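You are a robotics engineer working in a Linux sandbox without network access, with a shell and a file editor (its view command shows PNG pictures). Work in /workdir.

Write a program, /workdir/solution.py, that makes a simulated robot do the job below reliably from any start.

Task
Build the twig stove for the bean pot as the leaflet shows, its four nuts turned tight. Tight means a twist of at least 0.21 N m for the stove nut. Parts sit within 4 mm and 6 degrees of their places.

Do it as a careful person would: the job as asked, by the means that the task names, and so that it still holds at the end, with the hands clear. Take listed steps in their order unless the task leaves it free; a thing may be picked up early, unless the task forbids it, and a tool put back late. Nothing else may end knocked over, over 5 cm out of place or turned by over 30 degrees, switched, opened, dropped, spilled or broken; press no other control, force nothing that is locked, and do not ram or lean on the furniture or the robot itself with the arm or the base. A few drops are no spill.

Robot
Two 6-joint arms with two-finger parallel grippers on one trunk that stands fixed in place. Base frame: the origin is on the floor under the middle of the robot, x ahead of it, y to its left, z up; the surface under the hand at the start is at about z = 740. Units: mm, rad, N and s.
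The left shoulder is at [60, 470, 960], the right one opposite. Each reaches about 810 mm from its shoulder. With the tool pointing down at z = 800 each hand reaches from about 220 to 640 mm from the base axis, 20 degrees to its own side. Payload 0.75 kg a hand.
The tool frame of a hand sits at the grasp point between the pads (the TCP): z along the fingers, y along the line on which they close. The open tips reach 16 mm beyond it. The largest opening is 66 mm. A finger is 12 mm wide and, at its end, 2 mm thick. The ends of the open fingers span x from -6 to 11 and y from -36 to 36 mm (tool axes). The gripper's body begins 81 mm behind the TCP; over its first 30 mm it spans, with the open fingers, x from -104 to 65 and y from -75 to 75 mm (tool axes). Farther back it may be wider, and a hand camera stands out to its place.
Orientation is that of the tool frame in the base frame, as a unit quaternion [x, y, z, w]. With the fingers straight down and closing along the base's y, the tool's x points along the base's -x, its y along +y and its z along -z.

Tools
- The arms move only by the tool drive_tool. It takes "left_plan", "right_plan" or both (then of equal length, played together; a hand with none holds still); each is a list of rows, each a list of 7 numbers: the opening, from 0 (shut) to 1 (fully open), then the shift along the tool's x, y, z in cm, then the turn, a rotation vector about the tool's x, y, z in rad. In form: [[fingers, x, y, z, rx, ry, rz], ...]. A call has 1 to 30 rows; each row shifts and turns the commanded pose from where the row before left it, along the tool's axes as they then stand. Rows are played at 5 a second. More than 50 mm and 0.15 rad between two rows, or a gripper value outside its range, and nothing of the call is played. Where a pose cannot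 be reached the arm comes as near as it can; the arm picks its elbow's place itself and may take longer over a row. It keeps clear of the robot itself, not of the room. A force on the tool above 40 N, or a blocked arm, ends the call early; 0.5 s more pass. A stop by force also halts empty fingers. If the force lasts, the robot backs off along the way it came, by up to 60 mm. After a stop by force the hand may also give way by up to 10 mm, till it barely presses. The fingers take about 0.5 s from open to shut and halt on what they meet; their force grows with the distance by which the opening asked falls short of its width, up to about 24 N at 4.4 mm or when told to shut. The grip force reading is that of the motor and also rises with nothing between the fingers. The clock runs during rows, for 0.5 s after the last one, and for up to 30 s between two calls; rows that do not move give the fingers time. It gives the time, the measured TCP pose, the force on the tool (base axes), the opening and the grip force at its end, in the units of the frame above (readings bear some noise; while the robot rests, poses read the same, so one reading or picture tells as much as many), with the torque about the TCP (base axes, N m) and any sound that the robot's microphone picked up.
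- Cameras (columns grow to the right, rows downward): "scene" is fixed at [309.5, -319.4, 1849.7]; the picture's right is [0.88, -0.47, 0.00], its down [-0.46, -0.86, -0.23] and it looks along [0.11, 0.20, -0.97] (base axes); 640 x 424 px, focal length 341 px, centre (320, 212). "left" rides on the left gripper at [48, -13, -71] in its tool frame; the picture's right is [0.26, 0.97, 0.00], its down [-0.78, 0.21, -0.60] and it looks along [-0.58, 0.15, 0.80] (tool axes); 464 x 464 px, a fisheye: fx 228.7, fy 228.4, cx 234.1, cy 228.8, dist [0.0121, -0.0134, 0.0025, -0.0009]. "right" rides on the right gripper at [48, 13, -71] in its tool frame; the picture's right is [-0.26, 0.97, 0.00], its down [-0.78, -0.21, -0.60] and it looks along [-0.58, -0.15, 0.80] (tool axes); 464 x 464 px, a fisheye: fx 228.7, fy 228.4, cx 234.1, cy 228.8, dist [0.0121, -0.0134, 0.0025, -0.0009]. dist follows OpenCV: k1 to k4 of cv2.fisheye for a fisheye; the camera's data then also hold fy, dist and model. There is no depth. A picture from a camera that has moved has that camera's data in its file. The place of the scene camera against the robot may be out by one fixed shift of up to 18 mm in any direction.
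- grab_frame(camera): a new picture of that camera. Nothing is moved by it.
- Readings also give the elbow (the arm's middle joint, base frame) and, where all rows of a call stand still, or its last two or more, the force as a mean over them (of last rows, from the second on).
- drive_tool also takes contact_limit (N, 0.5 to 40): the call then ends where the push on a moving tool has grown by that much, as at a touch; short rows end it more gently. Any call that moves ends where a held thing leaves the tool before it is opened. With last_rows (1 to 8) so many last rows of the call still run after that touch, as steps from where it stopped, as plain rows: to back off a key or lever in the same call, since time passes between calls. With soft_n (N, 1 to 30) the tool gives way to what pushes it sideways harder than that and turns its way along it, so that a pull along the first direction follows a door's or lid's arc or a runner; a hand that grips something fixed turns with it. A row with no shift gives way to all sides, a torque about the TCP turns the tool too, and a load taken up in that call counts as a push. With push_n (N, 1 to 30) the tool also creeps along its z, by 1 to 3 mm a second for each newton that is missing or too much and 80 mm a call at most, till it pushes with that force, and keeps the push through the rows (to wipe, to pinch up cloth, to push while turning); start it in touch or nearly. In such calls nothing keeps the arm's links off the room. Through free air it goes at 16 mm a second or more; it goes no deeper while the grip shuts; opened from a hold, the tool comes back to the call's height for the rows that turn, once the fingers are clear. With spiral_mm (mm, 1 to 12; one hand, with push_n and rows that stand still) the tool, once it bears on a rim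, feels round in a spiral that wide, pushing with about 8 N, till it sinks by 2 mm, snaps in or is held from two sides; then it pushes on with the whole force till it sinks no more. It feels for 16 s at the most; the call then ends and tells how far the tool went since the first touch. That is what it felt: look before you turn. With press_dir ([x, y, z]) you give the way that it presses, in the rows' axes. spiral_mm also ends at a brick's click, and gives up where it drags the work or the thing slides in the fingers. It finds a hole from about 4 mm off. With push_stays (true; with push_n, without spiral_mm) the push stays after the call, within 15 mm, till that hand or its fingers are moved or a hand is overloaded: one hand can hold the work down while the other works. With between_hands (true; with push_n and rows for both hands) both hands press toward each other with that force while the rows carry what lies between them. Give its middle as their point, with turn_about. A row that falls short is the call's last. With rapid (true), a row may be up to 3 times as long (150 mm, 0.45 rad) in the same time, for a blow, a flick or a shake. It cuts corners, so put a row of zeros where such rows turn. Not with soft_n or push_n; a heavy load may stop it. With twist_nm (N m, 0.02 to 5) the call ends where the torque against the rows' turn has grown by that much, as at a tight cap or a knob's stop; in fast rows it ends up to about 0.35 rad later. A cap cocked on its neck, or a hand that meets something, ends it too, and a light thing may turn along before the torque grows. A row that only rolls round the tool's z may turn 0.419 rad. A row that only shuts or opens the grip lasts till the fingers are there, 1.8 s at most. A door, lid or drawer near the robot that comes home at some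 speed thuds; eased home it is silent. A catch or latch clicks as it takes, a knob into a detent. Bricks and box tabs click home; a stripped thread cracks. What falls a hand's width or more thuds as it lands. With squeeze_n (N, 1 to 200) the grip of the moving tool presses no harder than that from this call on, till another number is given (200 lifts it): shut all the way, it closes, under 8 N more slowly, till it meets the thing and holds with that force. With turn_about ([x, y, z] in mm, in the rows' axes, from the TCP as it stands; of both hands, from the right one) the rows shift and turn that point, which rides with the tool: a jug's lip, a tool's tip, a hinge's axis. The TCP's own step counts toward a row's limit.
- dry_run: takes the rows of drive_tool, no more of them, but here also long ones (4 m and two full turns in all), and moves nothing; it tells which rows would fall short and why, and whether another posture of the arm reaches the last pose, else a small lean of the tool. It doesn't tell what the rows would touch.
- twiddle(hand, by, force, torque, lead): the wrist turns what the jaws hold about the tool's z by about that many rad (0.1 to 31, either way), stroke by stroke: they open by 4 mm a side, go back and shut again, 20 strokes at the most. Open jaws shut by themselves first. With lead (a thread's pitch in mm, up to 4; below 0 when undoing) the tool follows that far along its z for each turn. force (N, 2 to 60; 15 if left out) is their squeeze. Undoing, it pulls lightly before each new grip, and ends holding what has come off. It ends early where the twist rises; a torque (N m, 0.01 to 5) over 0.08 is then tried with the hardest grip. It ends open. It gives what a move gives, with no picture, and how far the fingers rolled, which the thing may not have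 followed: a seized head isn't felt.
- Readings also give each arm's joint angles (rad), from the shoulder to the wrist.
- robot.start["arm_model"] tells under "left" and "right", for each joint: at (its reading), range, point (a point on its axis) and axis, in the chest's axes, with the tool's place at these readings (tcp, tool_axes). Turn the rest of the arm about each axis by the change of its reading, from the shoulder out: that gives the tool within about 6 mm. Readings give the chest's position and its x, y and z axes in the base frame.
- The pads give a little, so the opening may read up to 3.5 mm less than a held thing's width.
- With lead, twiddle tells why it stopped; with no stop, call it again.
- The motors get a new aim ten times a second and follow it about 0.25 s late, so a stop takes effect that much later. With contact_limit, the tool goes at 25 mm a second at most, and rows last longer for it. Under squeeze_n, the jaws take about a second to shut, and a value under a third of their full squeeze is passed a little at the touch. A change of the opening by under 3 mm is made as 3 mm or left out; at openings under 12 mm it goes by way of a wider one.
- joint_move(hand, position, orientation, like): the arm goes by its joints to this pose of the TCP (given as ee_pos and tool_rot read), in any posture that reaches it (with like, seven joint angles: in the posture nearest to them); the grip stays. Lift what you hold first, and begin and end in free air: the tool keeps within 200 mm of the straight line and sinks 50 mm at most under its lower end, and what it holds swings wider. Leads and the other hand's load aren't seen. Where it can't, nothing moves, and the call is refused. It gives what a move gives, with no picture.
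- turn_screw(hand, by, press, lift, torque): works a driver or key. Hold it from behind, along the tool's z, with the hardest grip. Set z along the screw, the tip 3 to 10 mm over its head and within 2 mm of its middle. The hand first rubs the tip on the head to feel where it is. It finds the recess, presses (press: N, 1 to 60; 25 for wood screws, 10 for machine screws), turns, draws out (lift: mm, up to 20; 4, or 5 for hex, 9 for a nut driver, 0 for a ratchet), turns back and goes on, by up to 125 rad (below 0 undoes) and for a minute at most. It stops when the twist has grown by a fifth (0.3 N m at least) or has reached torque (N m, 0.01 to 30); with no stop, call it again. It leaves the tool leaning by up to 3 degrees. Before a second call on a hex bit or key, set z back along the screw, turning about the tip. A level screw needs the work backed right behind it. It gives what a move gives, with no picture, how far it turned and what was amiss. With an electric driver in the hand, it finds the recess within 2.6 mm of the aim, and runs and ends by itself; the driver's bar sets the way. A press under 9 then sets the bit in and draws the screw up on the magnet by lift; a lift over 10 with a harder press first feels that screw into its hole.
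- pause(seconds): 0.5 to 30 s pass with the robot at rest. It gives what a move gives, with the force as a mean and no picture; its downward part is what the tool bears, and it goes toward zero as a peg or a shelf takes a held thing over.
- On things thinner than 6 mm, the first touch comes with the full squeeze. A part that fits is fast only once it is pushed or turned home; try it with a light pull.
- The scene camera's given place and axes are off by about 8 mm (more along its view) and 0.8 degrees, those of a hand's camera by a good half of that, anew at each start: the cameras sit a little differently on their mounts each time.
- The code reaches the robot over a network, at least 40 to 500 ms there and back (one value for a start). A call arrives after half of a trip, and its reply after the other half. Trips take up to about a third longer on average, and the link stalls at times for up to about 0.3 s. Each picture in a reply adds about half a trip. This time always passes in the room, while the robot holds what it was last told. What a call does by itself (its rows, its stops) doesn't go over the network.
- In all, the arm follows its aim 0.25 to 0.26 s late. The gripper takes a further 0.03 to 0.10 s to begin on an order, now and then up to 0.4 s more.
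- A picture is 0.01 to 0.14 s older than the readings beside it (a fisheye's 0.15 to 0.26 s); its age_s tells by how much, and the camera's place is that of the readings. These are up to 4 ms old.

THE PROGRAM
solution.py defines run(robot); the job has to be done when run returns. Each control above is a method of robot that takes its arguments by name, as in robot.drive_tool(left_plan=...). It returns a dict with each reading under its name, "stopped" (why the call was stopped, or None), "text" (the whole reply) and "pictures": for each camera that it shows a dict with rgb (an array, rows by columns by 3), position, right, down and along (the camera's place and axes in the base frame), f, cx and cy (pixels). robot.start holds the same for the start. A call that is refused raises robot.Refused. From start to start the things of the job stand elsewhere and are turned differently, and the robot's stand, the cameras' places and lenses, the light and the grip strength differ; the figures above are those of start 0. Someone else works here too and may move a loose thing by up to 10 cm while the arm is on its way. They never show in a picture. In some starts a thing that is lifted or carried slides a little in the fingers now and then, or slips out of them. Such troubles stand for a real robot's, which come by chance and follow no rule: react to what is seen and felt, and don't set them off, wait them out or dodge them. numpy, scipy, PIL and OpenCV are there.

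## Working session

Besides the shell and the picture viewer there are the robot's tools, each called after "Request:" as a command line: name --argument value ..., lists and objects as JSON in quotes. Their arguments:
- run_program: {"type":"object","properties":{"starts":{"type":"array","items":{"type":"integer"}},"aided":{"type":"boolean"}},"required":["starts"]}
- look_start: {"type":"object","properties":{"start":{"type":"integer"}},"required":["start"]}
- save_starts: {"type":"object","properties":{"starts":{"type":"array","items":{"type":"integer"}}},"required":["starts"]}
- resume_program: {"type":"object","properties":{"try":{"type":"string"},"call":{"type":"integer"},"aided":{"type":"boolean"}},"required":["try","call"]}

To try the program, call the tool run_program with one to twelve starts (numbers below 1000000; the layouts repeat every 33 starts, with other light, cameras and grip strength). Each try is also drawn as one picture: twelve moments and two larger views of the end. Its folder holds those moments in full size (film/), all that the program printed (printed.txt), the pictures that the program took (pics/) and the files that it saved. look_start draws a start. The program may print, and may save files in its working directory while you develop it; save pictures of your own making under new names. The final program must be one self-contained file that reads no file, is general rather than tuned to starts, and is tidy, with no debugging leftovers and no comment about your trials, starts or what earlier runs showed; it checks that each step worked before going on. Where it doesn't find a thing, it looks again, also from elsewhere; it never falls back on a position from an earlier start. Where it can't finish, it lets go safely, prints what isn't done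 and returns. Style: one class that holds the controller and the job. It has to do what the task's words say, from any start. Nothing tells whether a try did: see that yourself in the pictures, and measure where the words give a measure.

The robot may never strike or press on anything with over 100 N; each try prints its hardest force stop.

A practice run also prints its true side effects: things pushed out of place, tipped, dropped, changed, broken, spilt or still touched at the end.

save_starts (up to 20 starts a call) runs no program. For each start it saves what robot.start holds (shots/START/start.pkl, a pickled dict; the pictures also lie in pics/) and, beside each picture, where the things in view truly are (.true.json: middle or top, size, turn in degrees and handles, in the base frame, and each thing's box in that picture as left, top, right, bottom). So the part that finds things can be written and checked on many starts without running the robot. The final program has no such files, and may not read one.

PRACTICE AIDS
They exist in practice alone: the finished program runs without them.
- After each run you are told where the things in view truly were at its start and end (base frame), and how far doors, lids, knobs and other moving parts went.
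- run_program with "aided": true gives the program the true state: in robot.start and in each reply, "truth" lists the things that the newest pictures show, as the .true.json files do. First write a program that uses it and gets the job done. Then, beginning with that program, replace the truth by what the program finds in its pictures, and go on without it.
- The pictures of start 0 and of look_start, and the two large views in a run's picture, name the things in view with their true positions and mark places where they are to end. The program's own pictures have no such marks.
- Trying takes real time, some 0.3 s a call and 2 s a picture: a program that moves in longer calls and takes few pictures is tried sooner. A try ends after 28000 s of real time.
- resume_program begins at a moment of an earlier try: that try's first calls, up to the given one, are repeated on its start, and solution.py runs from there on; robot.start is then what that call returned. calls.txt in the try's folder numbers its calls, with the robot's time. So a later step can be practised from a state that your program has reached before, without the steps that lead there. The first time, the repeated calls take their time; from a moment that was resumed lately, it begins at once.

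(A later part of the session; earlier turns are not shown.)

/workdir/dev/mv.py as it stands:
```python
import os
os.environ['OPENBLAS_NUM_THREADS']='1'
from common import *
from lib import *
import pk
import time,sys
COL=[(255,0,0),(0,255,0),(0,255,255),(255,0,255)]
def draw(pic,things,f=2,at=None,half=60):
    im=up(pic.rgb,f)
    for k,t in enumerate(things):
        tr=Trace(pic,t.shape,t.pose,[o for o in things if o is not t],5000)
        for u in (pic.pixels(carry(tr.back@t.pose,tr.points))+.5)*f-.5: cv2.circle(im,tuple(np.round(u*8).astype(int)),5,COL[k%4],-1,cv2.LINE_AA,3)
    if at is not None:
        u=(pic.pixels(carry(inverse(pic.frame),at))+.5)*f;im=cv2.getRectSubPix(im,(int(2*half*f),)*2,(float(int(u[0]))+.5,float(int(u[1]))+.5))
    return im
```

```bash
cd /workdir/dev; cat src/e_arm.py src/f_calib.py
```

```text
# -------------------------------------------------------------------------------------- arms

class Hand:
    """The gripper at a given opening, in the tool frame."""

    EDGES = [((8.52, 0.97, 19.14), (19.09, 24.47, -34.31), 40), ((-0.9, 0.02, 17.08), (-24.04, 6.25, -48.32), 40),
             ((9.31, 0.04, 16.88), (-0.9, 0.02, 17.08), 8), ((9.31, 0.04, 16.88), (19.18, 6.14, -37.4), 20),
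             ((2.65, 1.92, -0.66), (-15.69, 6.91, -52.02), 25), ((2.65, 1.92, -0.66), (10.57, 5.89, -40.8), 20)]
    SCREWS = [(12.45, 8.07, -61.2), (0.57, 7.9, -61.22), (-11.19, 7.68, -61.25)]
    TIP = np.array([(9.3, 0, 17), (9.3, 2, 17), (-1, 0, 17), (-1, 2, 17)])
    KNEE = np.array([(19.5, 6, -38), (19.5, 25.5, -37), (-21, 5.5, -38), (-21, 25.5, -37)])
    ROOT = np.array([(x, y, z) for x in (-26, 19.5) for y in (6.5, 26.5) for z in (-50, -80)])
    BULGE = np.array([(18 + 11 * np.cos(angle), y, -48.5 + 11 * np.sin(angle))
                      for angle in np.linspace(-2, 2, 11) for y in (6.3, 26.5)])

    def __init__(self, opening):
        self.opening = opening

    def both(self, points):
        return [(points + Y * self.opening / 2) * [1, side, 1] for side in SIDES]

    def outline(self, eye):
        """The edges of the fingers that show to the hand's own camera."""
        points, runs = [], []
        for start, end, count in self.EDGES:
            points.append(start + np.linspace(0.04, 0.9, count)[:, None] * np.subtract(end, start))
            runs.append(np.tile(np.subtract(end, start) / count, (count, 1)))
        outward = np.array([rotation(Y * index * np.pi / 4)[0] for index in range(8)])
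        for screw in self.SCREWS:
            points.append(screw + 0.9 * outward)
            runs.append(np.cross(Y, outward))
        runs = np.vstack(runs)
        return np.vstack(self.both(np.vstack(points))), np.vstack([runs * [1, side, 1] for side in SIDES])

    def hides(self, points, eye):
        return np.zeros(len(points), bool)

    def pieces(self):
        """Corners of convex pieces that cover the fingers."""
        pieces = (np.vstack([self.TIP, self.KNEE]), np.vstack([self.KNEE, self.ROOT]), self.BULGE)
        return [finger for piece in pieces for finger in self.both(piece)]

    def fingers(self):
        """The fingers as a stack of boxes."""
        layers = [self.TIP + share * (self.KNEE - self.TIP) for share in (0, 0.1, 0.2, 0.35, 0.5, 0.75, 1)]
        pieces = [np.vstack(pair) for pair in zip(layers, layers[1:] + [np.vstack([self.ROOT, self.BULGE])])]
        return Shape([np.c_[finger.min(0), finger.max(0)] for piece in pieces for finger in self.both(piece)])

    def balls(self, camera_side):
        """Balls (x, y, z, radius) that cover the fingers, the gripper's body, the camera and the wrist."""
        balls = []
        for share in (0, 0.07, 0.15, 0.25, 0.38, 0.54, 0.74, 1):
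            corners = self.TIP + share * (self.KNEE - self.TIP)
            radius = (corners[1, 1] - corners[0, 1]) / 2
            row = np.linspace(corners[:2].mean(0) - 0.7 * radius * X, corners[2:].mean(0) + 0.7 * radius * X, 3)
            balls += [(*centre, radius) for centre in np.vstack(self.both(row - Z))]
        balls += [(*centre, 16) for centre in np.vstack(self.both(np.array([(-14, 16, -58), (16, 16, -54)])))]
        balls += [(x, y, -87, 15) for x in (-12, 10) for y in np.linspace(-64, 64, 9)]
        balls += [(55, 15 * camera_side, -79, 15), (34, 12 * camera_side, -85, 10)]
        balls += [(x, y, z, 15) for x, z in ((-48, -122), (-76, -119), (-98, -109)) for y in (-12, 12)]
        balls += [(0, 0, -115, 30)] + [(0, 0, z, 45) for z in (-150, -180, -210)]
        return np.array(balls)


class Arm:
    """One arm: its geometry, what has been learnt of its errors, and its latest readings.

    The six joints are waist, shoulder, elbow, forearm roll, wrist pitch and wrist roll. To get them
    to their `target`, their `command` allows for sag and runs ahead by a `lead` against friction.
    `trim` shifts the tool's goals by as much as it still misses them.
    """

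    UPPER, CRANK, FORE, HAND = 305.85, 0.19595, 300.0, 199.8
    LOW = np.array([-2.4, -0.21, 0.36, -2.9, 0.3, -2.95])
    HIGH = np.array([2.4, 1.19, 2.8, 2.9, 2.16, 2.95])
    MOUNT = pose((48.3, 12.9, -70.6), Rotation.from_matrix(
        [[-0.25668, -0.77553, -0.57677], [0.9665, -0.20576, -0.15345], [0.00033, -0.59684, 0.80236]]).as_matrix())
    LINK = Shape(rods=[(0, 0, 45, -40, 300)])
    ERROR_SPREAD = np.array([0.02, 0.03, 0.03, 0.04, 0.04, 0.08, 0.015, 0.015, 0.015, 0.015])

    def __init__(self, side):
        self.side = side
        self.sign = 1 if side == "right" else -1
        self.signs = np.array([self.sign, 1, 1, self.sign, 1, self.sign])
        self.shoulder = np.array([60, -470 * self.sign, 960.0])
        self.mount = np.diag([1, self.sign, 1, 1]) @ self.MOUNT @ np.diag([self.sign, 1, 1, 1])
        self.errors = np.zeros(10)
        self.joints = self.target = self.lead = self.command = np.zeros(6)
        self.trim = np.zeros(3)
        self.width = self.opening = 66.0
        self.force, self.twist = np.zeros(3), 0.0
        self.load = self.grip = self.hold = None
        self.home, self.parked = pose((355, -455 * self.sign, 965), DOWN), True
        self.elbow_room = np.inf

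    def links(self, joints):
        """The frames of the six joints and of the tool, by the drawings."""
        frame, frames = pose(self.shoulder), []
        reaches = (0, 0, self.UPPER, self.FORE, 0, 0)
        for axis, reach, angle in zip((Z, Y, Y, Z, Y, Z), reaches, joints + self.CRANK * np.array([0, 1, -1, 0, 0, 0])):
            frame = frame @ pose(Z * reach, rotation(axis * angle))
            frames.append(frame)
        return frames + [frame @ pose(Z * self.HAND)]

    def jacobian(self, joints, point=(0, 0, 0)):
        """How a point of the tool shifts, and the tool turns, with each joint."""
        *frames, tool = self.links(joints)
        axes = np.array([frame[:3, column] for frame, column in zip(frames, (2, 1, 1, 2, 1, 2))])
        return np.hstack([np.cross(axes, carry(tool, point) - np.array(frames)[:, :3, 3]), axes]).T

    def burden(self, joints):
        """Roughly how hard the arm's weight turns each joint, in parts of the most that it can."""
        _, shoulder, elbow, roll, pitch, _ = joints.T
        level, steep = np.sin(shoulder + elbow), np.cos(shoulder + elbow)
        on_elbow = level + 0.3 * (steep * np.sin(pitch) * np.cos(roll) + level * np.cos(pitch))
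        return np.array([0 * level, 0.8 * np.sin(shoulder + self.CRANK) + 0.5 * on_elbow, on_elbow,
                         -level * np.sin(pitch) * np.sin(roll),
                         level * np.cos(pitch) * np.cos(roll) + steep * np.sin(pitch), 0 * level]).T

    def bend(self, joints):
        """By how much the joints truly stand beyond their readings."""
        return self.errors[:6] + np.r_[0, self.errors[6:], 0] * self.burden(joints)

    def tool_at(self, joints):
        return self.links(joints + self.bend(joints))[-1]

    @property
    def tool(self):
        return self.tool_at(self.joints)

    def tools_at(self, path):
        return np.array([self.tool_at(joints) for joints in path])

    def bulk(self):
        """The arm and its hand as things that can be in the way."""
        _, upper, fore, *_, tool = self.links(self.joints + self.bend(self.joints))
        return [Thing(self.LINK, upper), Thing(self.LINK, fore), Thing(GRIPPER, tool),
                Thing(Hand(self.width).fingers(), tool)]

    def balls(self):
        """Balls in the tool's frame that cover the hand and what it holds."""
        balls = Hand(max(self.width, self.opening)).balls(self.sign)
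        if self.load:
            balls = np.vstack([balls, self.load.shape.balls @ self.hold.T + np.r_[self.hold[:3, 3], 0]])
        return balls

    def solve(self, tools):
        """The joint readings for one or more true poses of the tool; the elbow is straight if they are too far."""
        wrist = self.wrist(tools)
        cosine = np.clip((norm(wrist) ** 2 - self.UPPER ** 2 - self.FORE ** 2) / (2 * self.UPPER * self.FORE), -1, 1)
        waist, elbow = np.arctan2(wrist[..., 1], wrist[..., 0]), np.arccos(cosine)
        shoulder = (np.arctan2(norm(wrist[..., :2]), wrist[..., 2])
                    - np.arctan2(self.FORE * np.sin(elbow), self.UPPER + self.FORE * cosine))
        rest = Rotation.from_euler("zy", -np.stack([waist, shoulder + elbow], -1)).as_matrix() @ tools[..., :3, :3]
        true = np.stack([waist, shoulder - self.CRANK, elbow + self.CRANK, np.arctan2(rest[..., 1, 2], rest[..., 0, 2]),
                         np.arccos(np.clip(rest[..., 2, 2], -1, 1)), np.arctan2(rest[..., 2, 1], -rest[..., 2, 0])], -1)
        return true - self.bend(true - self.bend(true))

    def wrist(self, tools):
        return tools[..., :3, 3] - self.HAND * tools[..., :3, 2] - self.shoulder

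    def rise(self, joints, height):
        """The joints' way straight up to this height; it bends inward rather than straighten the elbow."""
        tool = self.tool_at(joints)
        climb = height - tool[2, 3]
        if climb < 1:
            return [joints]
        tools = np.array([raised(tool, step) for step in np.linspace(0, climb, int(climb / 20) + 2)[1:]])
        wrists, reach = self.wrist(tools), max(592, norm(self.wrist(tool)))
        excess = norm(wrists[:, :2]) - np.sqrt(reach ** 2 - wrists[:, 2] ** 2)
        tools[:, :2, 3] -= unit(wrists[:, :2]) * np.maximum(excess, 0)[:, None]
        return [joints, *np.clip(self.solve(tools), self.LOW + 0.04, self.HIGH - 0.04)]

    def leeway(self, joints):
        """How far the joints are from the nearest of their limits, or from taking the elbow to the wall."""
        outward = -self.sign * np.sin(joints[..., 0]) * (100 + self.UPPER * np.sin(joints[..., 1] + self.CRANK))
        limits = np.minimum((joints - self.LOW) * [1, 1, 0.45, 1, 1, 1], self.HIGH - joints).min(-1)
        return np.minimum(limits, (self.elbow_room - outward) / 150)

    def sag(self, joints):
        return -np.array([0, 0.02, 0.007, 0.005, 0.005, 0]) * self.burden(joints)

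    def slack(self, joints):
        """How far each joint's command has to run ahead to overcome its friction."""
        return (np.array([2.5, 5, 4, 3, 4, 1.5]) + np.array([0, 10, 4, 2, 2, 0]) * np.abs(self.burden(joints))) / 1000

    def read(self, reply):
        """Takes in the readings; the tool's position is read more finely than the joints."""
        joints = np.delete(reply[f"{self.side}_joint angles"], 2) * self.signs
        miss = reply[f"{self.side}_ee_pos"] - self.links(joints)[-1][:3, 3]
        joints = joints + np.linalg.pinv(self.jacobian(joints)[:3]) @ miss
        self.joints, self.width = joints, reply[f"{self.side}_width"]
        self.force = np.array(reply[f"{self.side}_ft_force"])
        self.twist = self.tool[:3, 2] @ reply[f"{self.side}_torque"]
        if self.load:
            self.load.pose = self.tool @ self.hold

    def commands(self, path):
        """Moves the target along the path, and gives the commands that make the joints follow it."""
        result = []
        for joints in path:
            slack = self.slack(joints)
            self.target, self.lead = joints, np.clip(self.lead + 4 * (joints - self.target), -slack, slack)
            result.append(np.clip(joints + self.sag(joints) + self.lead, self.LOW, self.HIGH))
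        return result


class Calibration:
    """Finds the arms' errors and the poses of large things together, from pictures of those things."""

    def __init__(self, arms, things, spreads, common):
        """The things' poses are guessed, each with a covariance of its own and all with a common one."""
        self.arms, self.things, self.sightings = arms, things, []
        self.guesses = [thing.pose for thing in things]
        shared = np.vstack([adjoint(inverse(guess)) for guess in self.guesses])
        self.spread = block_diag(np.diag(np.tile(Arm.ERROR_SPREAD, 2) ** 2),
                                 block_diag(*spreads) + shared @ common @ shared.T)
        self.firmness = np.linalg.inv(self.spread)

    def expect(self, picture, thing):
        """How the thing's pose in the picture goes with the unknowns, and how much it scatters besides."""
        arm = picture.arm
        tool = arm.tool_at(picture.joints)
        picture.frame = tool @ arm.mount
        motion = arm.jacobian(picture.joints + arm.bend(picture.joints), carry(inverse(tool), thing.pose[:3, 3]))
        motion = -np.kron(np.eye(2), thing.pose[:3, :3].T) @ motion
        slope = np.zeros((6, len(self.spread)))
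        first, second = 10 * self.arms.index(arm), 20 + 6 * self.things.index(thing)
        slope[:, first:first + 10] = np.hstack([motion, (motion * arm.burden(picture.joints))[:, 1:5]])
        slope[:, second:second + 6] = np.eye(6)
        return slope, doubt(0.7, 0.17, inverse(thing.pose) @ picture.frame)

    def seek(self, picture, thing, others):
        slope, scatter = self.expect(picture, thing)
        spread = slope @ self.spread @ slope.T + 4 * scatter
        return Fit([picture], thing.shape, thing.pose, spread, [other for other in others if other is not thing]).best()

    def learn(self, picture, thing, match):
        """Takes in a match, if it is a clear one."""
        if match.share > 0.33 and match.length > 450:
            blur = 4 * np.linalg.inv(match.information + 1e-4 * np.eye(6))
            self.sightings.append((picture, thing, inverse(picture.frame) @ match.pose, blur))
            self.solve()
            self.solve()

    def solve(self):
        state = np.concatenate([arm.errors for arm in self.arms] + [
            to_change(inverse(guess) @ thing.pose) for thing, guess in zip(self.things, self.guesses)])
        information, pull = self.firmness.copy(), -self.firmness @ state
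        self.misses = []
        for picture, thing, seen, blur in self.sightings:
            slope, scatter = self.expect(picture, thing)
            miss, weight = to_change(inverse(thing.pose) @ picture.frame @ seen), np.linalg.inv(blur + scatter)
            self.misses.append(miss @ weight @ miss)
            if len(self.misses) < len(self.sightings):
                weight /= 1 + (self.misses[-1] / 25) ** 2
            information += slope.T @ weight @ slope
            pull += slope.T @ weight @ miss
        self.spread = np.linalg.inv(information)
        change = self.spread @ pull
        for arm, part in zip(self.arms, change[:20].reshape(2, 10)):
            arm.errors = arm.errors + part
        for thing, part in zip(self.things, change[20:].reshape(-1, 6)):
            thing.pose = thing.pose @ from_change(part)
```

```bash
cd /workdir/dev; cat src/g_robot.py src/h_find.py
```

```text
# --------------------------------------------------------------------------------- the robot

VIEW_TURNS = np.array([rotation(lean * DEG * spin[:3, 0]) @ roll[:3, :3] @ DOWN
                       for lean, count in ((0, 1), (15, 8), (30, 8)) for spin in spins(count) for roll in spins(18)])
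SURVEY = {"left": [(20, 30), (-60, 0), (80, 150), (60, 380), (-100, 420), (-140, 260), (-140, 90)],
          "right": [(20, -30), (-70, 0), (150, -130), (165, -290), (110, -430), (-80, -440), (-20, -260),
                    (-150, -300), (-150, -100)]}
RELAY_EFFORT = 3.0


class Setback(Exception):
    """A step did not work out and has to be tried afresh."""


class StoveBuilder:
    """The robot's controller and the job."""

    def __init__(self, robot):
        self.robot = robot
        self.left, self.right = self.arms = Arm("left"), Arm("right")
        self.fixtures = [Thing(TABLE_TOP, pose()), Thing(STAND, pose())]
        self.board = self.base = None
        self.parts = []
        self.step, self.setbacks = None, 0
        self.random = np.random.default_rng(0)
        self.read(robot.start)

    def things(self, *but):
        """All that is known to stand about, but for these things and for what the hands hold."""
        left_out = [*but, self.left.load, self.right.load]
        return [thing for thing in self.fixtures + self.parts if thing not in left_out]

    def other(self, arm):
        return self.left if arm is self.right else self.right

    # ---- moving

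    def read(self, reply):
        for arm in self.arms:
            arm.read(reply)
        return reply

    def swing(self, arm, joints):
        """Moves by the joints, after which the arm's command is known exactly."""
        arm.command, = arm.commands([joints])
        tool = arm.links(arm.command)[-1]
        self.read(self.robot.joint_move(
            hand=arm.side, position=tool[:3, 3].tolist(), orientation=Rotation.from_matrix(tool[:3, :3]).as_quat().tolist(),
            like=np.insert(arm.command * arm.signs, 2, 0).tolist()))

    def play(self, arm, path, rest=0, **options):
        """Takes the joints along a path, one point of it a row, and adds `rest` rows that stand still."""
        path = list(path) + [path[-1]] * rest
        for first in range(0, len(path), 30):
            commands = [arm.command] + arm.commands(path[first:first + 30])
            tools = [arm.links(command)[-1] for command in commands]
            rows = [[float(arm.opening / 66), *(to_change(inverse(before) @ after) / [10, 10, 10, 1, 1, 1]).tolist()]
                    for before, after in zip(tools, tools[1:])]
            reply = self.robot.drive_tool(**{f"{arm.side}_plan": rows}, **options)
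            arm.command = commands[-1]
            self.read(reply)
            if reply["stopped"] or "out of reach" in reply["text"]:
                arm.command = arm.target = arm.joints
                raise Setback(reply["stopped"] or "a pose was out of reach")

    @staticmethod
    def pace(arm, corners, stride):
        """Joint readings along a path with these corners, up to `stride` mm apart, with gentle ends."""
        fine = np.vstack([np.linspace(a, b, 8, endpoint=False) for a, b in zip(corners, corners[1:])] + [corners[-1]])
        tools = np.array([arm.links(joints)[-1] for joints in fine])
        shifts = norm(np.diff(tools[:, :3, 3], axis=0))
        turns = norm(np.diff(tools[:, :3, :3], axis=0).reshape(-1, 9)) / 2 ** 0.5
        lengths = np.r_[0, np.cumsum(np.max([shifts, 350 * turns, 200 * np.abs(np.diff(fine, axis=0)).max(1)], 0) + 1e-9)]
        count = int(np.ceil(lengths[-1] / stride))
        steps = np.r_[0.3, 0.7, np.ones(count - 1), 0.7, 0.3] if count > 1 else np.ones(1)
        marks = np.cumsum(steps) / steps.sum() * lengths[-1]
        return np.array([np.interp(marks, lengths, column) for column in fine.T]).T

    def slide(self, arm, goal, stride=12, rest=0, **options):
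        """Moves the tool along a straight line."""
        corners = arm.solve(between(arm.tool_at(arm.target), pose(arm.trim) @ goal, np.linspace(0, 1, 6)))
        if (arm.leeway(corners[1:]) < -0.08).any():
            raise Setback("a straight move would leave the arm's reach")
        self.play(arm, self.pace(arm, corners, stride), rest, **options)

    def settle(self, arm, goal, point, within, stride=6, tries=4):
        """Slides to the goal, and trims the way till the given point of the tool is within so much of its place."""
        for count in range(tries):
            self.slide(arm, goal, stride)
            miss = carry(goal, point) - carry(arm.tool, point)
            self.note('settle', miss) #DEV
            if norm(miss / within) < 1:
                break
            arm.trim = np.clip(arm.trim + 0.6 * miss, -9, 9)

    def set_fingers(self, arm, opening, **options):
        arm.opening = opening
        self.play(arm, [arm.target], **options)

    def route(self, arm, goal, things):
        """The legs up, across and down of the lowest clear way to these joint readings."""
        balls = arm.balls()
        lowest = min(arm.tool[2, 3], arm.tool_at(goal)[2, 3])
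        for height in np.arange(lowest, max(lowest + 1, 1100), 20):
            up, down = arm.rise(arm.target, height), arm.rise(goal, height)[::-1]
            if clearance(arm.tools_at(self.pace(arm, [up[-1], down[0]], 15)), balls, things).min() > 14:
                return up, [up[-1], down[0]], down
        raise Setback("there is no clear way for the hand")

    def travel(self, arm, tool, opening=None, rest=1):
        """Takes the tool to a pose over the top of everything; the other arm makes way."""
        arm.opening = arm.opening if opening is None else opening
        goal, other = arm.solve(tool), self.other(arm)
        legs = self.route(arm, goal, self.things())
        path = np.vstack([self.pace(arm, leg, stride) for leg, stride in zip(legs, (30, 42, 25)) if len(leg) > 1])
        if not other.parked and tool is not arm.home and clearance(arm.tools_at(path), arm.balls(), other.bulk()).min() < 25:
            self.park(other)
        arm.parked, arm.trim = False, np.zeros(3)
        self.play(arm, path, rest)

    def park(self, arm):
        if not arm.parked:
            self.travel(arm, arm.home, rest=0)
            arm.parked = True

    # ---- seeing

    def grab(self, camera):
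        return Picture(self.robot.grab_frame(camera=camera)["pictures"][camera])

    def look(self, arm):
        """A new picture from the arm's camera, with its fingers masked."""
        picture = self.grab(arm.side)
        picture.arm, picture.joints, picture.frame = arm, arm.joints, arm.tool @ arm.mount
        for piece in Hand(arm.width).pieces():
            picture.cover(carry(inverse(arm.mount), piece))
        self.keep(picture) #DEV
        return picture

    def viewpoint(self, arm, target, distance, slant, screens, obstacles, shunned=(), floor=0):
        """The cost and the tool's pose of the best view of the target, at about this distance and slant.

        The view is to be from another side than the shunned points.
        """
        turns = np.tile(VIEW_TURNS, (4, 1, 1))
        stretch = np.repeat([1, 1.25, 1.6, 2.2], len(VIEW_TURNS))
        sights = turns @ arm.mount[:3, :3] @ unit(Z - 0.38 * Y)
        eyes = target - distance * stretch[:, None] * sights
        tools = poses(eyes - turns @ arm.mount[:3, 3], turns)
        joints = arm.solve(tools)
        costs = (4 * stretch + 4 * np.abs(np.arccos(-sights[:, 2]) - slant) + 0.4 * norm(joints - arm.joints)
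                 + 10 * screened(eyes, target, screens) + self.random.random(len(eyes)))
        for point in shunned:
            costs += 4 * np.exp(-(norm(sights - unit(target - point)) / 0.5) ** 2)
        order = np.argsort(costs)
        order = order[(arm.leeway(joints[order]) > 0.1) & (tools[order, 2, 3] > floor)]
        for some in np.array_split(order, len(order) // 40 + 1):
            free = some[clearance(tools[some], arm.balls(), obstacles) > 24]
            if len(free):
                return costs[free[0]], tools[free[0]]
        return np.inf, None

    def find_mount(self, arm):
        """Learns where the camera sits from how it shows the open fingers."""
        picture = Picture(self.robot.start["pictures"][arm.side])
        picture.frame = pose()
        match = Fit([picture], Hand(arm.width), inverse(arm.mount), doubt(4.5, 0.3, arm.mount)).best(8)
        arm.mount = inverse(match.pose)

    def overview(self):
        """Finds the board and the base roughly with the scene camera; the arms move if they hide them."""
        for waist in (0.0, 0.5, 0.9, 0.25):
            for arm in self.arms[::-1]:
                self.swing(arm, arm.solve(arm.home) + waist * arm.sign * np.eye(6)[0])
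            scene, robot = self.grab("scene"), self.fixtures + self.left.bulk() + self.right.bulk()
            stances = [pose(Z * BOARD_TOP, rotation(Z * angle * DEG)) for angle in range(-10, 11, 2)]
            guesses = scan([scene], LAID_BOARD, stances, grid(280, 620, -300, 200, 6), most=300)[:3]
            board = max((Fit([scene], LAID_BOARD, guess, doubt(5, (0.3, 0.3, 1.5)), robot[1:]).best()
                         for _, guess in guesses), key=merit)
            guesses = scan([scene], BASE, spins(72), carry(board.pose, grid(-130, 200, -200, 200, 6)), most=200)[:6]
            base = max((Fit([scene], BASE, guess, doubt(4, (1, 1, 3)), robot[1:]).best(2)
                        for _, guess in guesses), key=merit)
            in_view = base.length * norm(scene.eye - base.pose[:3, 3]) / scene.focal[0]
            self.note('overview', board.share, base.share, in_view) #DEV
            if min(board.share, base.share) > 0.5 and in_view > 1500:
                level = upright(board.pose, BOARD_TOP)
                self.board = Thing(BOARD, level)
                self.base = Thing(BASE, upright(level @ inverse(board.pose) @ base.pose, BOARD_TOP))
                return
        raise Setback("the board and the base were not found")

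    def survey(self):
        """Pictures of all of the board and of the table around it."""
        pictures = []
        for arm in self.arms:
            taken = []
            for x, y in SURVEY[arm.side]:
                target = carry(self.board.pose, (x, y, 15))
                _, tool = self.viewpoint(arm, target, 255, 15 * DEG, [], self.things(), [each.eye for each in taken], 940)
                if tool is not None:
                    self.travel(arm, tool, 66)
                    taken.append(self.look(arm))
            self.park(arm)
            pictures += taken
        return pictures

    def calibrate(self, pictures):
        """Learns the arms' errors, and the poses of the base and the board."""
        marks = [self.base, self.board, Thing(TOP, self.board.pose @ pose((60, 328, 10)))]
        spreads = [doubt(4, (1.5, 2, 1)), doubt(0.4, 0.1), doubt((3, 3, 0.4), (0.1, 0.1, 1))]
        calibration = Calibration(self.arms, marks, spreads, doubt((15, 15, 0), (0, 0, 1), self.board.pose))

        def seek(picture, mark):
            return picture, mark, calibration.seek(picture, mark, marks + [Thing(RACKED, self.board.pose)])

        for arm in self.arms:
            own = [picture for picture in pictures if picture.arm is arm]
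            first = max((seek(picture, self.base) for picture in own[:3]), key=lambda sighting: sighting[2].merit)
            calibration.learn(*first)
            for picture, mark in itertools.product(own, marks):
                if (picture, mark) != first[:2]:
                    calibration.learn(*seek(picture, mark))
        for picture in pictures:
            picture.frame = picture.arm.tool_at(picture.joints) @ picture.arm.mount
        self.say('calibrated', len(calibration.misses), np.sort(calibration.misses)[-3:].astype(int)) #DEV

    def get_bearings(self):
        for arm in self.arms:
            self.find_mount(arm)
        self.overview()
        leaflet = Thing(LEAFLET, self.board.pose @ pose((-15, -15, 0)))
        aside = min(self.board.pose[1, 3], -18)
        self.right.elbow_room = 20 - aside
        self.fixtures += [self.board, self.base, leaflet, Thing(WALL_AND_SILL, pose(Y * aside))]
        pictures = self.survey()
        self.checkpoint('surveyed') #DEV
        self.calibrate(pictures)
        leaflet.pose = self.board.pose
        return pictures


    def view(self, target, distance, shunned=()):
        """A picture of the target by whichever free hand has the best view of it; None if neither has one."""
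        views = [(*self.viewpoint(arm, target, distance, 20 * DEG, self.things(), self.things(), shunned, 830), arm)
                 for arm in self.arms if not arm.load]
        _, tool, arm = min(views, key=lambda each: each[0])
        if tool is None:
            return None
        self.travel(arm, tool, 66)
        return self.look(arm)

    def search(self, kinds, pictures, rounds):
        """Finds such parts in the pictures, and goes on looking where they may be till none is lacking."""
        for count in range(rounds + 1):
            search = Search(pictures, self.board, self.things())
            self.parts += search.find(kinds)
            kinds = search.wanted
            self.note('search', count, [kind.name for kind in kinds], search.leads) #DEV
            if not kinds or count == rounds:
                break
            for target in search.leads[:2] + search.blind_spots(50 + 25 * count, 4):
                near = [picture.eye for picture in pictures if norm(picture.eye - target) < 280]
                pictures = pictures + list(filter(None, [self.view(target, 200, near)]))
```

```bash
cd /workdir/dev; cat src/h_plan.py src/i_handle.py dv.py; cat ../solution.py; cat ed.py v.py
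```

```text
    # ---- planning

    @staticmethod
    def effort(arm, tools, opening, lift, things):
        """How awkward each of these poses of the tool is, with the way up from it; infinite if it can't be had.

        Poses that leave the fingertips too little room are raised a little, in place.
        """
        leeway = np.min([arm.leeway(arm.solve(raised(tools, height))) for height in (0, lift)], 0)
        balls = Hand(opening).balls(arm.sign)
        balls[:, 3] += np.minimum(0.06 * (17 - balls[:, 2]), 7)
        gaps = np.full(len(tools), -10.0)
        reached = (leeway > 0.07) & (tools[:, 2, 2] < -0.3)
        gaps[reached] = clearance(tools[reached], balls, things, 8.0)
        rises = np.where(gaps > -3.5, np.clip(2 - gaps, 0, 4.5), 0)
        tools[:, 2, 3] += rises
        gaps[rises > 0] = clearance(tools[rises > 0], balls, things, 8.0)
        efforts = (40 * np.maximum(0.25 - leeway, 0) ** 2 + 0.03 * (8 - gaps) ** 2 + 0.2 * rises
                   + 2 * (1 + tools[:, 2, 2]) + 8 * tools[:, 2, 1] ** 2)
        return np.where(gaps > 0.3, efforts, np.inf)

    def grip_efforts(self, part, frame, gape, lift):
        """The efforts and the tool's poses for the part at this pose, by arm, fold and grip."""
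        kind, things = part.kind, self.things(part)
        tools = np.array([kind.squared(frame) @ kind.folds[:, None] @ kind.grips] * 2)
        efforts = np.zeros(tools.shape[:3])
        for (side, arm), width in itertools.product(enumerate(self.arms), np.unique(kind.widths)):
            chosen = np.broadcast_to(kind.widths == width, efforts.shape[1:])
            some = tools[side, chosen]
            efforts[side, chosen] = self.effort(arm, some, min(width + 2 * gape, 66), lift, things)
            tools[side, chosen] = some
        return efforts + kind.strains, tools

    def taking(self, part):
        """The efforts and the tool's poses for taking the part from where it is."""
        return self.grip_efforts(part, part.pose, part.kind.gape, self.depth(part) + 15)

    def putting(self, part, place):
        """The efforts of putting the part there, by arm and grip."""
        return self.grip_efforts(part, raised(place.pose, place.fall), 5, place.entry + 10 - place.fall)[0].min(1)

    def depth(self, part):
        """How far the part has to be lifted to be clear of what is around it."""
        heights = np.arange(5, 125, 5)
        gaps = clearance(poses(np.outer(heights, Z), np.eye(3)) @ part.pose, part.shape.balls, self.things(part))
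        return heights[np.argmax(gaps > 4.5)]

    def seats(self, kind):
        """The seats for this kind of part that are still empty."""
        taken = [part.seat.frame for part in self.parts if part.seat]
        return [Place(self.base, frame, kind.entry, kind.fall, 0.0)
                for frame in kind.seats if not any(frame is other for other in taken)]

    def free_spots(self, part, things):
        """A few places on the board or the table, in the board's frame, with room for the part and the fingers."""
        reach = part.shape.radius + (25 if part.kind.small else 5)
        spots = grid(-260, 140, -420, 420, 12)
        spots[(np.abs(spots[:, :2]) + part.shape.radius > BOARD.bounds[1, :2]).any(1), 2] = TABLE - BOARD_TOP
        places = carry(self.board.pose, spots)
        disc = np.array([(*point[:2], z, 0) for point in grid(-144, 144, -144, 144, 12) if norm(point) < reach
                         for z in (6, 15)])
        free = (clearance(poses(places, np.eye(3)), disc, things, 5.0) > 3) & (places[:, 0] > 200 + reach)
        handy = [(300, 0, TABLE), (360, -170, TABLE), (360, 170, TABLE), part.middle] if free.any() else []
        return [spots[free][index] for index in {norm(places[free] - point).argmin() for point in handy}]

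    def parkings(self, part, shunned=()):
        """The places where the part can be left for the other hand, or for another grip."""
        kind, things = part.kind, self.things(part) + list(shunned)
        slots = [] if kind is NUTS else kind.seats + FRONTS.seats * (kind is WALLS)
        places = ([Place(self.board, rack, 0 if kind in (PANS, GRATES, TOPS) else 18) for rack in kind.racks]
                  + [Place(self.base, slot, kind.entry, kind.fall) for slot in slots if kind is self.step]
                  + [Place(self.board, pose(spot) @ poise) for spot in self.free_spots(part, things) for poise in kind.poises])
        others = [thing.middle for thing in things if thing.kind is kind or thing.kind is FRONTS]
        return [place for place in places if clearance(place.pose[None], part.shape.balls, things)[0] > -2
                and all(norm(other - carry(place.pose, part.shape.middle)) > 12 for other in others)]

    def relays(self, part, seat):
        """The seat and the parking places, with the effort of the rest of the way from each."""
        places = [seat] + self.parkings(part)
        efforts = np.array([self.putting(part, place).ravel() for place in places])
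        links = (efforts[:, None] + efforts).min(2) + RELAY_EFFORT
        onward = np.array([place.onward for place in places])
        for _ in range(3):
            onward = np.minimum(onward, (links + onward).min(1))
        for place, effort in zip(places, onward):
            place.onward = effort
        return places

    def pairing(self, kind):
        """The loose parts of this kind, each with the seat that suits it best, and the effort of it all."""
        parts, seats = [part for part in self.parts if part.kind is kind and not part.seat], self.seats(kind)
        takes = [self.taking(part)[0].min(1) for part in parts]
        puts = [self.putting(parts[0], seat) for seat in seats]
        efforts = np.array([[min((take + put).min(), min(take.min(), 15) + min(put.min(), 15) + RELAY_EFFORT)
                             for take in takes] for put in puts])
        rows, columns = linear_sum_assignment(efforts)
        return [(parts[column], seats[row]) for row, column in zip(rows, columns)], efforts[rows, columns].sum()

    def first_move(self, part, places):
        """The effort, the arm, its pose and its grip's width for the best way by one of these places."""
        efforts, tools = self.taking(part)
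        efforts = efforts + np.min([self.putting(part, place) + place.onward for place in places], 0)[:, None]
        efforts += self.setbacks * self.random.random((2, 1, efforts.shape[2]))
        side, fold, grip = np.unravel_index(efforts.argmin(), efforts.shape)
        return efforts.min(), self.arms[side], tools[side, fold, grip], part.kind.widths[grip]

    # ---- taking and putting

    def screens(self, picture, thing):
        """What may hide the thing in a hand camera's picture."""
        loads = [arm.load for arm in self.arms if arm.load and arm.load is not thing]
        return self.things(thing) + loads + self.other(picture.arm).bulk()

    def find_again(self, arm, part, shift, turn):
        """Measures the pose of a loose part anew from close by; gives how it has changed."""
        picture = self.look(arm)
        spread = doubt((shift, shift, 0.6 * shift), turn, inverse(part.pose) @ pose(part.middle))
        others = [thing for thing in self.screens(picture, part) if thing.shape is not TABLE_TOP]
        match = Fit([picture], part.shape, part.pose, spread, others).best()
        self.note('again', part.kind.name, match.share, match.length, match.surprise, show(inverse(part.pose) @ match.pose)) #DEV
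        self.mark(picture, part.shape, match) #DEV
        if match.share < 0.35:
            raise Setback(f"the {part.kind.name} is not where it was")
        change, part.pose = match.pose @ inverse(part.pose), match.pose
        return change

    def check_hold(self, arm, picture):
        """Measures how the hand holds its load, which may slide and turn between the pads."""
        part, pinch = arm.load, arm.grip @ pose(PINCH)
        slip = to_change(pose(-PINCH) @ arm.hold @ pinch) * [1, 0, 1, part.kind is TOPS, 1, 0]
        guess = arm.tool @ pose(PINCH) @ from_change(slip) @ inverse(pinch)
        spread = doubt((2.5, 0.4, 2.5), (4 if part.kind is TOPS else 0.8, 5, 0.6), pinch)
        match = Fit([picture], part.shape, guess, spread, self.screens(picture, part)).best()
        self.note('hold', arm.width, match.share, int(match.length), match.surprise, show(pose(-PINCH) @ inverse(arm.tool) @ match.pose @ pinch)) #DEV
        self.mark(picture, part.shape, match) #DEV
        if match.share < 0.3:
            raise Setback(f"the {part.kind.name} does not sit in the hand as it did")
        part.pose, arm.hold = match.pose, inverse(arm.tool) @ match.pose

    def drift(self, picture, host):
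        """The change of pose that sets the picture right by the host; None if it does not show enough of that."""
        spread = doubt(2.5, 0.6, inverse(host.pose) @ picture.frame)
        match = Fit([picture], host.shape, host.pose, spread, self.screens(picture, host)).best()
        self.note('drift', match.share, match.length, match.surprise, show(inverse(host.pose) @ match.pose)) #DEV
        self.mark(picture, host.shape, match) #DEV
        return host.pose @ inverse(match.pose) if match.share > 0.3 and match.length > 250 else None

    def take(self, arm, part, tool, width):
        """Grips the part at this pose of the tool and lifts it clear."""
        lift, grip = self.depth(part) + 12, inverse(part.pose) @ tool
        self.travel(arm, raised(tool, 28), min(width + 2 * part.kind.gape, 66))
        self.find_again(arm, part, 4, 5 if part.kind.small else 1.5)
        self.settle(arm, part.pose @ grip, PINCH, (1.5, 1.5, 2))
        self.set_fingers(arm, 0, squeeze_n=200)
        self.note('gripped', arm.width, width) #DEV
        if not -3.5 < arm.width - width < 2.5 or arm.width < 0.6:
            raise Setback(f"the fingers did not get the {part.kind.name}")
        arm.load, arm.grip, arm.hold = part, grip, inverse(arm.tool) @ part.pose
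        self.slide(arm, raised(arm.tool, lift), 6, rest=1)
        self.check_hold(arm, self.look(arm))

    def aim(self, arm, place, fold):
        """The tool's pose that has the load in its place, by a fresh look."""
        picture = self.look(arm)
        self.check_hold(arm, picture)
        drift = self.drift(picture, place.host)
        if drift is None:
            raise Setback("the place is not in sight")
        return inverse(drift) @ place.pose @ fold @ inverse(arm.hold)

    def lower(self, arm, tool, up, start, end):
        """Lowers the load from one height over the tool's pose to another, unless it meets something.

        Gives the height that it has come to.
        """
        foot = arm.hold[:3, 3]
        for wanted in np.arange(start - 3, end - 9, -3):
            self.slide(arm, raised(tool, wanted, up))
            miss = carry(tool, foot) - carry(arm.tool, foot)
            height = -miss @ up
            self.note('lower', wanted, miss, arm.force) #DEV
            if height < end + 1.5 or height > wanted + 7:
                break
            arm.trim = np.clip(arm.trim + 0.5 * (miss + height * up), -9, 9)
        return height

    def put(self, arm, places):
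        part, opening = arm.load, min(max(arm.width + 11, 14), 66)
        options = []
        for place in places:
            tools = place.pose @ pose(Z * place.fall) @ part.kind.folds @ inverse(arm.hold)
            efforts = self.effort(arm, tools, opening, place.entry + 10 - place.fall, self.things()) + place.onward
            options.append((efforts.min(), place, part.kind.folds[efforts.argmin()]))
        effort, place, fold = min(options, key=lambda option: option[0])
        up = place.pose[:3, 2]
        self.note('put', effort) #DEV
        self.travel(arm, place.pose @ pose(Z * (place.entry + 14)) @ fold @ inverse(arm.hold))
        self.checkpoint('hover') #DEV
        self.note('joints', arm.joints) #DEV
        tool = self.aim(arm, place, fold)
        for attempt in range(6):
            self.settle(arm, raised(tool, place.entry + 8, up), arm.hold[:3, 3], (1.2, 1.2, 4))
            tool = self.aim(arm, place, fold)
            self.lower(arm, tool, up, place.entry + 8, max(place.entry - 9, place.fall))
            tool = self.aim(arm, place, fold)
            miss = carry(tool, arm.hold[:3, 3]) - part.pose[:3, 3]
            self.say('in', attempt, miss, rotation_vector(tool @ inverse(arm.tool)) / DEG) #DEV
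            if -miss @ up < place.entry - 4:
                break
        else:
            raise Setback("no")
        if -miss @ up > place.fall + 6:
            self.slide(arm, raised(tool, place.fall + 3, up), 5)
            self.lower(arm, tool, up, place.fall + 3, place.fall)
        arm.load = None
        self.set_fingers(arm, opening)
        part.pose = place.pose @ fold
        self.slide(arm, raised(arm.tool, 35), 8, rest=1)
        picture = self.look(arm)
        picture.frame = self.drift(picture, place.host) @ picture.frame
        match = Fit([picture], part.shape, part.pose, doubt(3, 3), self.screens(picture, part)).best()
        self.mark(picture, part.shape, match) #DEV
        self.say('seated', part.kind.name, match.share, show(inverse(part.pose) @ match.pose)) #DEV
        part.pose, part.seat = match.pose, place

"""development wrapper: logging, checkpoints"""
import os
os.environ['OPENBLAS_NUM_THREADS']='1'
import pickle,time,sys,traceback
import numpy as np
np.set_printoptions(precision=2,suppress=True,linewidth=200)
from lib import *
import pk
class Tap:
    def __init__(s,robot): s._r=robot;s.start=robot.start;s.Refused=robot.Refused;s.n=0;s.last=robot.start;s.truth=robot.start.get('truth');s.f=open('replies.pkl','wb');s.data=None
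    def __getattr__(s,k):
        def call(**kw):
            s.n+=1;r=getattr(s._r,k)(**kw)
            if 'left_ee_pos' in r: s.last=r
            if r.get('truth'): s.truth=r['truth']
            if k=='grab_frame': s.data=list(r['pictures'].values())[0]
            pickle.dump((s.n,k,kw,{a:b for a,b in r.items() if a!='pictures'}),s.f);s.f.flush()
            return r
        return call
def extra(r):
    return ' / '.join(l for l in r['text'].split('\n') if not l.startswith(('time:','chest','left_','right_')) and 'joints allow' not in l)
class Dev(StoveBuilder):
    def __init__(s,robot):
        s._log=open('log.txt','w');s._np=0;os.makedirs('looks',exist_ok=True);s._mv=open('moves.pkl','wb');s._mk=open('marks.pkl','wb')
        super().__init__(Tap(robot))
    def note(s,*a):
        print('[%d %.0f]'%(s.robot.n,s.robot.last['time']),*[round(float(x),2) if isinstance(x,(float,np.floating)) else x for x in a],file=s._log,flush=True)
    def say(s,*a): s.note(*a);print('[%d]'%s.robot.n,*[round(float(x),2) if isinstance(x,(float,np.floating)) else x for x in a])
    def keep(s,p):
        p.n=s.robot.n
        pickle.dump(dict(data=s.robot.data,side=p.arm.side,joints=p.joints,width=p.arm.width,errors=p.arm.errors,mount=p.arm.mount,truth=s.robot.truth),open('looks/%04d.pkl'%s.robot.n,'wb'))
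    def mark(s,p,shape,m):
        pickle.dump((p.n,shape,inverse(p.frame)@m.pose,m.share),s._mk);s._mk.flush()
    def read(s,r):
        super().read(r)
        pickle.dump((s.robot.n,[(a.command,a.joints,a.lead,a.width,a.force) for a in s.arms]),s._mv);s._mv.flush()
        if s.robot.n and extra(r): s.note('TEXT',extra(r))
        return r
    def checkpoint(s,name):
        pickle.dump({k:v for k,v in s.__dict__.items() if k[0]!='_' and k!='robot'},open('ck_%d.pkl'%s.robot.n,'wb'));s.note('CHECKPOINT',name)
    def restore(s,path):
        s.__dict__.update(pickle.load(open('/workdir/runs/'+path,'rb')));s.robot.n=int(path.split('_')[-1][:-4]);s.read(s.robot.start)
        for a in s.arms:
            if not hasattr(a,'target'): a.target=a.joints;a.trim=np.zeros(3);a.lead=np.zeros(6)
import sys
sys.path.insert(0,'/workdir/dev')
from dv import *
def run(robot):
    b=Dev(robot);b.restore('024_start36/ck_63.pkl')
    for k in STEPS[1:5]:
        b.step=k
        for p,s in b.pairing(k)[0]:
            c,a,t,w=b.first_move(p,[s]);b.say(k.name,c,a.side)
            b.take(a,p,t,w);b.put(a,[s]);b.checkpoint('put '+k.name)
def sub(f,a,b,n=1):
    f='/workdir/dev/src/'+f if '/' not in f else f
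    s=open(f).read();assert s.count(a)==n,(f,a,s.count(a));open(f,'w').write(s.replace(a,b))
def cut(f,a,b,new):
    f='/workdir/dev/src/'+f;s=open(f).read();assert s.count(a)==1,a;i=s.index(a);j=s.index(b,i) if b else len(s);open(f,'w').write(s[:i]+new+s[j:])
"""v.py RUN[:START] n n ... : looks with their fits drawn (n<0: none drawn)"""
from an import *
a=sys.argv[1].split(':');r=int(a[0]) if len(a)==1 else tuple(map(int,a))
ms=stream(rdir(r)+'/marks.pkl');ns=[int(x) for x in sys.argv[2:]];f=2 if len(ns)<=2 else 1.4 if len(ns)<=3 else 1;ims=[]
for n in ns:
    p=look(r,abs(n));p.rgb=np.uint8(255*(p.rgb/255.)**.75);im=up(p.rgb,f)
    for k,(m,sh,T,share) in enumerate([x for x in ms if x[0]==n]):
        tr=Trace(p,sh,p.frame@T,[],900)
        for u in (p.pixels(carry(T,tr.points))+.5)*f-.5: cv2.circle(im,tuple(np.round(u*8).astype(int)),5,COL[k%4],-1,cv2.LINE_AA,3)
    ims.append(lab(im,abs(n)))
save('a.png',tile(ims,min(len(ns),4 if len(ns)>6 or len(ns)==4 else 3)))
```

```bash
cd /workdir/dev; cat an.py; ls ../runs | tail -30; tail -60 ../runs/030_start36/log.txt
```

```text
"""offline analysis of Dev runs"""
from mv import *
def rdir(run): return glob.glob(f'/workdir/runs/{run:03d}_*' if isinstance(run,int) else f'/workdir/runs/{run[0]:03d}_start{run[1]}')[0]
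def lookn(run): return [int(f[-8:-4]) for f in sorted(glob.glob(rdir(run)+'/looks/*.pkl'))]
def look(run,n,arms=None):
    d=pickle.load(open(rdir(run)+'/looks/%04d.pkl'%n,'rb'));p=Picture(d['data']);a=Arm(d['side']);a.errors=d['errors'];a.mount=d['mount'];a.joints=d['joints'];a.width=d['width']
    if arms: b=arms[d['side']=='right'];a.errors=b.errors;a.mount=b.mount
    p.arm=a;p.joints=d['joints'];p.frame=a.tool@a.mount;p.n=n;p.truth=d['truth']
    for piece in Hand(d['width']).pieces(): p.cover(carry(inverse(a.mount),piece))
    return p
def stream(path):
    f=open(path,'rb');o=[]
    try:
        while 1: o.append(pickle.load(f))
    except Exception: return o
def ck(run,n=None):
    fs=sorted(glob.glob(rdir(run)+'/ck_*.pkl'),key=lambda f:int(f.split('_')[-1][:-4]))
    return pickle.load(open(fs[-1] if n is None else fs[0] if n==0 else rdir(run)+'/ck_%d.pkl'%n,'rb'))
def lab(im,t):
    im=np.ascontiguousarray(im).copy();cv2.putText(im,str(t),(4,18),0,.6,(255,255,0),2);return im
def surveys():
    o={}
    for d in sorted(glob.glob('/workdir/runs/*/ck_*.pkl')):
        r,s=d.split('/')[-2].split('_start')
        if 19<=int(r)<=23: o[int(s)]=(int(r),int(s))
    return [o[k] for k in sorted(o)]
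def filepic(f):
    d=json.load(open(f[:-4]+'.json'));d['rgb']=cv2.imread(f)[...,::-1];return Picture(d)
def survey(r,pics=True):
    c=ck(r);b=StoveBuilder.__new__(StoveBuilder);b.step=None;b.setbacks=0;b.__dict__.update(c);b.note=b.say=lambda *a:None
    for t,s in zip(b.fixtures,(TABLE_TOP,STAND,BOARD,BASE,LEAFLET,WALL_AND_SILL)): t.shape=s
    aside=min(b.board.pose[1,3],-18)
    if len(b.fixtures)<6: b.fixtures.append(Thing(WALL_AND_SILL,pose(Y*aside)))
    for a in b.arms: a.__dict__.update({**Arm(a.side).__dict__,**{k:v for k,v in a.__dict__.items() if k!='home'}})
    b.right.elbow_room=20-aside
    return b,[look(r,n,b.arms) for n in lookn(r)] if pics else None
def truths(r):
    seen={}
    for n,k,kw,rep in stream(rdir(r)+'/replies.pkl'):
        for t in rep.get('truth') or []:
            if not any(u['name']==t['name'] and norm(np.subtract(u['centre'],t['centre']))<6 for u in seen.values()): seen[len(seen)]=t
    return list(seen.values())
021_start35
021_start40
021_start46
021_start47
021_start48
021_start49
021_start50
021_start51
021_start52
021_start53
021_start54
021_start55
022_start56
022_start57
022_start58
022_start59
022_start60
022_start61
022_start62
022_start63
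022_start64
022_start65
023_start63
024_start36
025_start36
026_start36
027_start36
028_start36
029_start36
030_start36
[249 396] CHECKPOINT put stove wall
[249 396] stove wall 1.41 right
[252 405] again stove wall 0.61 756.5 0.39 [ 0.2 -0.5  0.3 -0.8 -0.1 -0.4]
[253 407] settle [0.17 1.06 2.28]
[254 408] settle [1.31 0.67 2.38]
[255 409] settle [-0.75  0.19 -1.14]
[256 410] gripped 2.6 3
[258 413] hold 2.6 0.76 613 0.45 [ 1.1 -0.2  2.1 -0.3 -1.  -0.1]
[258 413] put 0.91
[260 422] CHECKPOINT hover
[260 422] joints [ 0.73  0.53  1.08 -0.01  1.54 -2.39]
[261 422] hold 2.6 0.77 616 0.22 [ 1.2 -0.1  2.  -0.2 -1.  -0.1]
[261 422] drift 0.6 1415.05 0.49 [-0.1 -0.1  0.3 -0.1  0.2  0.1]
[262 424] settle [3.53 2.33 6.21]
[263 425] settle [ 0.58 -1.25  0.91]
[264 426] settle [ 0.21  0.21 -0.18]
[265 426] hold 2.6 0.78 619 0.43 [ 1.4 -0.2  2.6 -0.1 -0.7 -0.1]
[265 426] drift 0.58 1489.1 1.95 [-0.4 -0.2  0.1 -0.4  0.4  0.1]
[266 427] lower 104 [  -0.44    0.09 -106.06] [-4.8 -4.9 -3.4]
[267 428] lower 101 [  -0.27    0.05 -100.16] [1.9 1.8 0.3]
[268 429] lower 98 [  0.03   0.33 -97.65] [ 3.1  1.2 -0.4]
[269 430] lower 95 [ -0.36   0.06 -95.26] [ 0.4  0.1 -0.1]
[270 431] lower 92 [  0.11  -0.1  -91.36] [ 1.1  0.1 -0.2]
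[271 431] hold 2.6 0.74 600 0.32 [ 1.2 -0.2  1.9 -0.2 -0.9 -0.1]
[271 431] drift 0.59 1361.07 1.85 [-0.5  0.3  0.3 -0.2  0.5 -0. ]
[271 431] in 0 [  0.58   0.6  -91.94] [ 0.17 -0.28  0.01]
[273 437] lower 3 [-0.09  0.78 -1.97] [-0.4 -1.2 -1.1]
[276 440] drift 0.65 1584.83 0.34 [ 1.5  0.3  0.4 -0.1 -0.2  0. ]
[276 440] seated stove wall 0.89 [-0.9 -8.7  6.7 -5.4  0.7 -0. ]
[276 440] CHECKPOINT put stove wall
[276 440] stove front 0.02 right
[279 449] again stove front 0.63 1261.27 0.17 [ 0.7  0.4 -0.5 -0.2 -0.3 -0.3]
[280 451] settle [-0.25  1.17  1.97]
[281 452] settle [2.54 0.1  1.85]
[282 453] settle [ 0.01 -1.02  0.15]
[283 454] gripped 2.6 3
[285 457] hold 2.6 0.68 1151 0.22 [ 0.7 -0.   0.3 -0.2 -0.6 -0.2]
[285 457] put 0.0
[286 463] CHECKPOINT hover
[286 463] joints [0.92 0.56 1.04 0.01 1.56 2.51]
[287 463] hold 2.6 0.77 1164 0.23 [-0.  -0.  -0.1 -0.1  0.9  0.1]
[287 463] drift 0.6 969.49 6.4 [-0.4 -0.6 -0.4 -1.   0.2  0.2]
[288 465] settle [0.55 1.22 3.87]
[289 466] settle [0.3  0.89 1.57]
[290 466] hold 2.6 0.79 1164 0.02 [ 0.   0.  -0.2 -0.1  0.7  0. ]
[290 466] drift 0.61 1160.58 2.02 [-0.1  2.3  1.   0.5  0.4  0.2]
[291 467] lower 104 [   0.73    0.57 -100.75] [ 9.4 12.7 -0.4]
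[292 468] lower 101 [   1.28   -0.27 -100.88] [ 3.1  3.2 -1.8]
[293 469] lower 98 [  0.93  -0.87 -97.79] [ 0.6  1.7 -0.9]
[294 470] lower 95 [ -0.75   0.01 -96.3 ] [ 3.5  4.8 -0.6]
[295 471] lower 92 [ -0.42   0.03 -94.8 ] [ 4.   5.4 -0.1]
[296 472] lower 89 [ -0.78  -0.36 -93.91] [4.3 4.1 0.7]
[297 473] lower 86 [  0.62  -0.45 -89.5 ] [ 4.7  5.3 -1. ]
[298 473] hold 2.6 0.8 1153 0.02 [ 0.   0.1 -0.2 -0.   0.7  0. ]
[298 473] drift 0.61 1137.21 5.06 [-0.6 -0.8  0.5 -0.9  0.3  0. ]
[298 473] in 0 [  0.15  -2.68 -90.05] [-1.65 -0.17 -0.21]
[300 479] lower 3 [ 0.08 -0.5  -1.56] [0.7 2.1 1.4]
[303 483] drift 0.71 1678.77 0.52 [0.3 1.6 0.9 0.3 0.  0.2]
[303 483] seated stove front 0.74 [-1.5 -0.3  2.8 -0.   1.3 -0.1]
[303 483] CHECKPOINT put stove front
```

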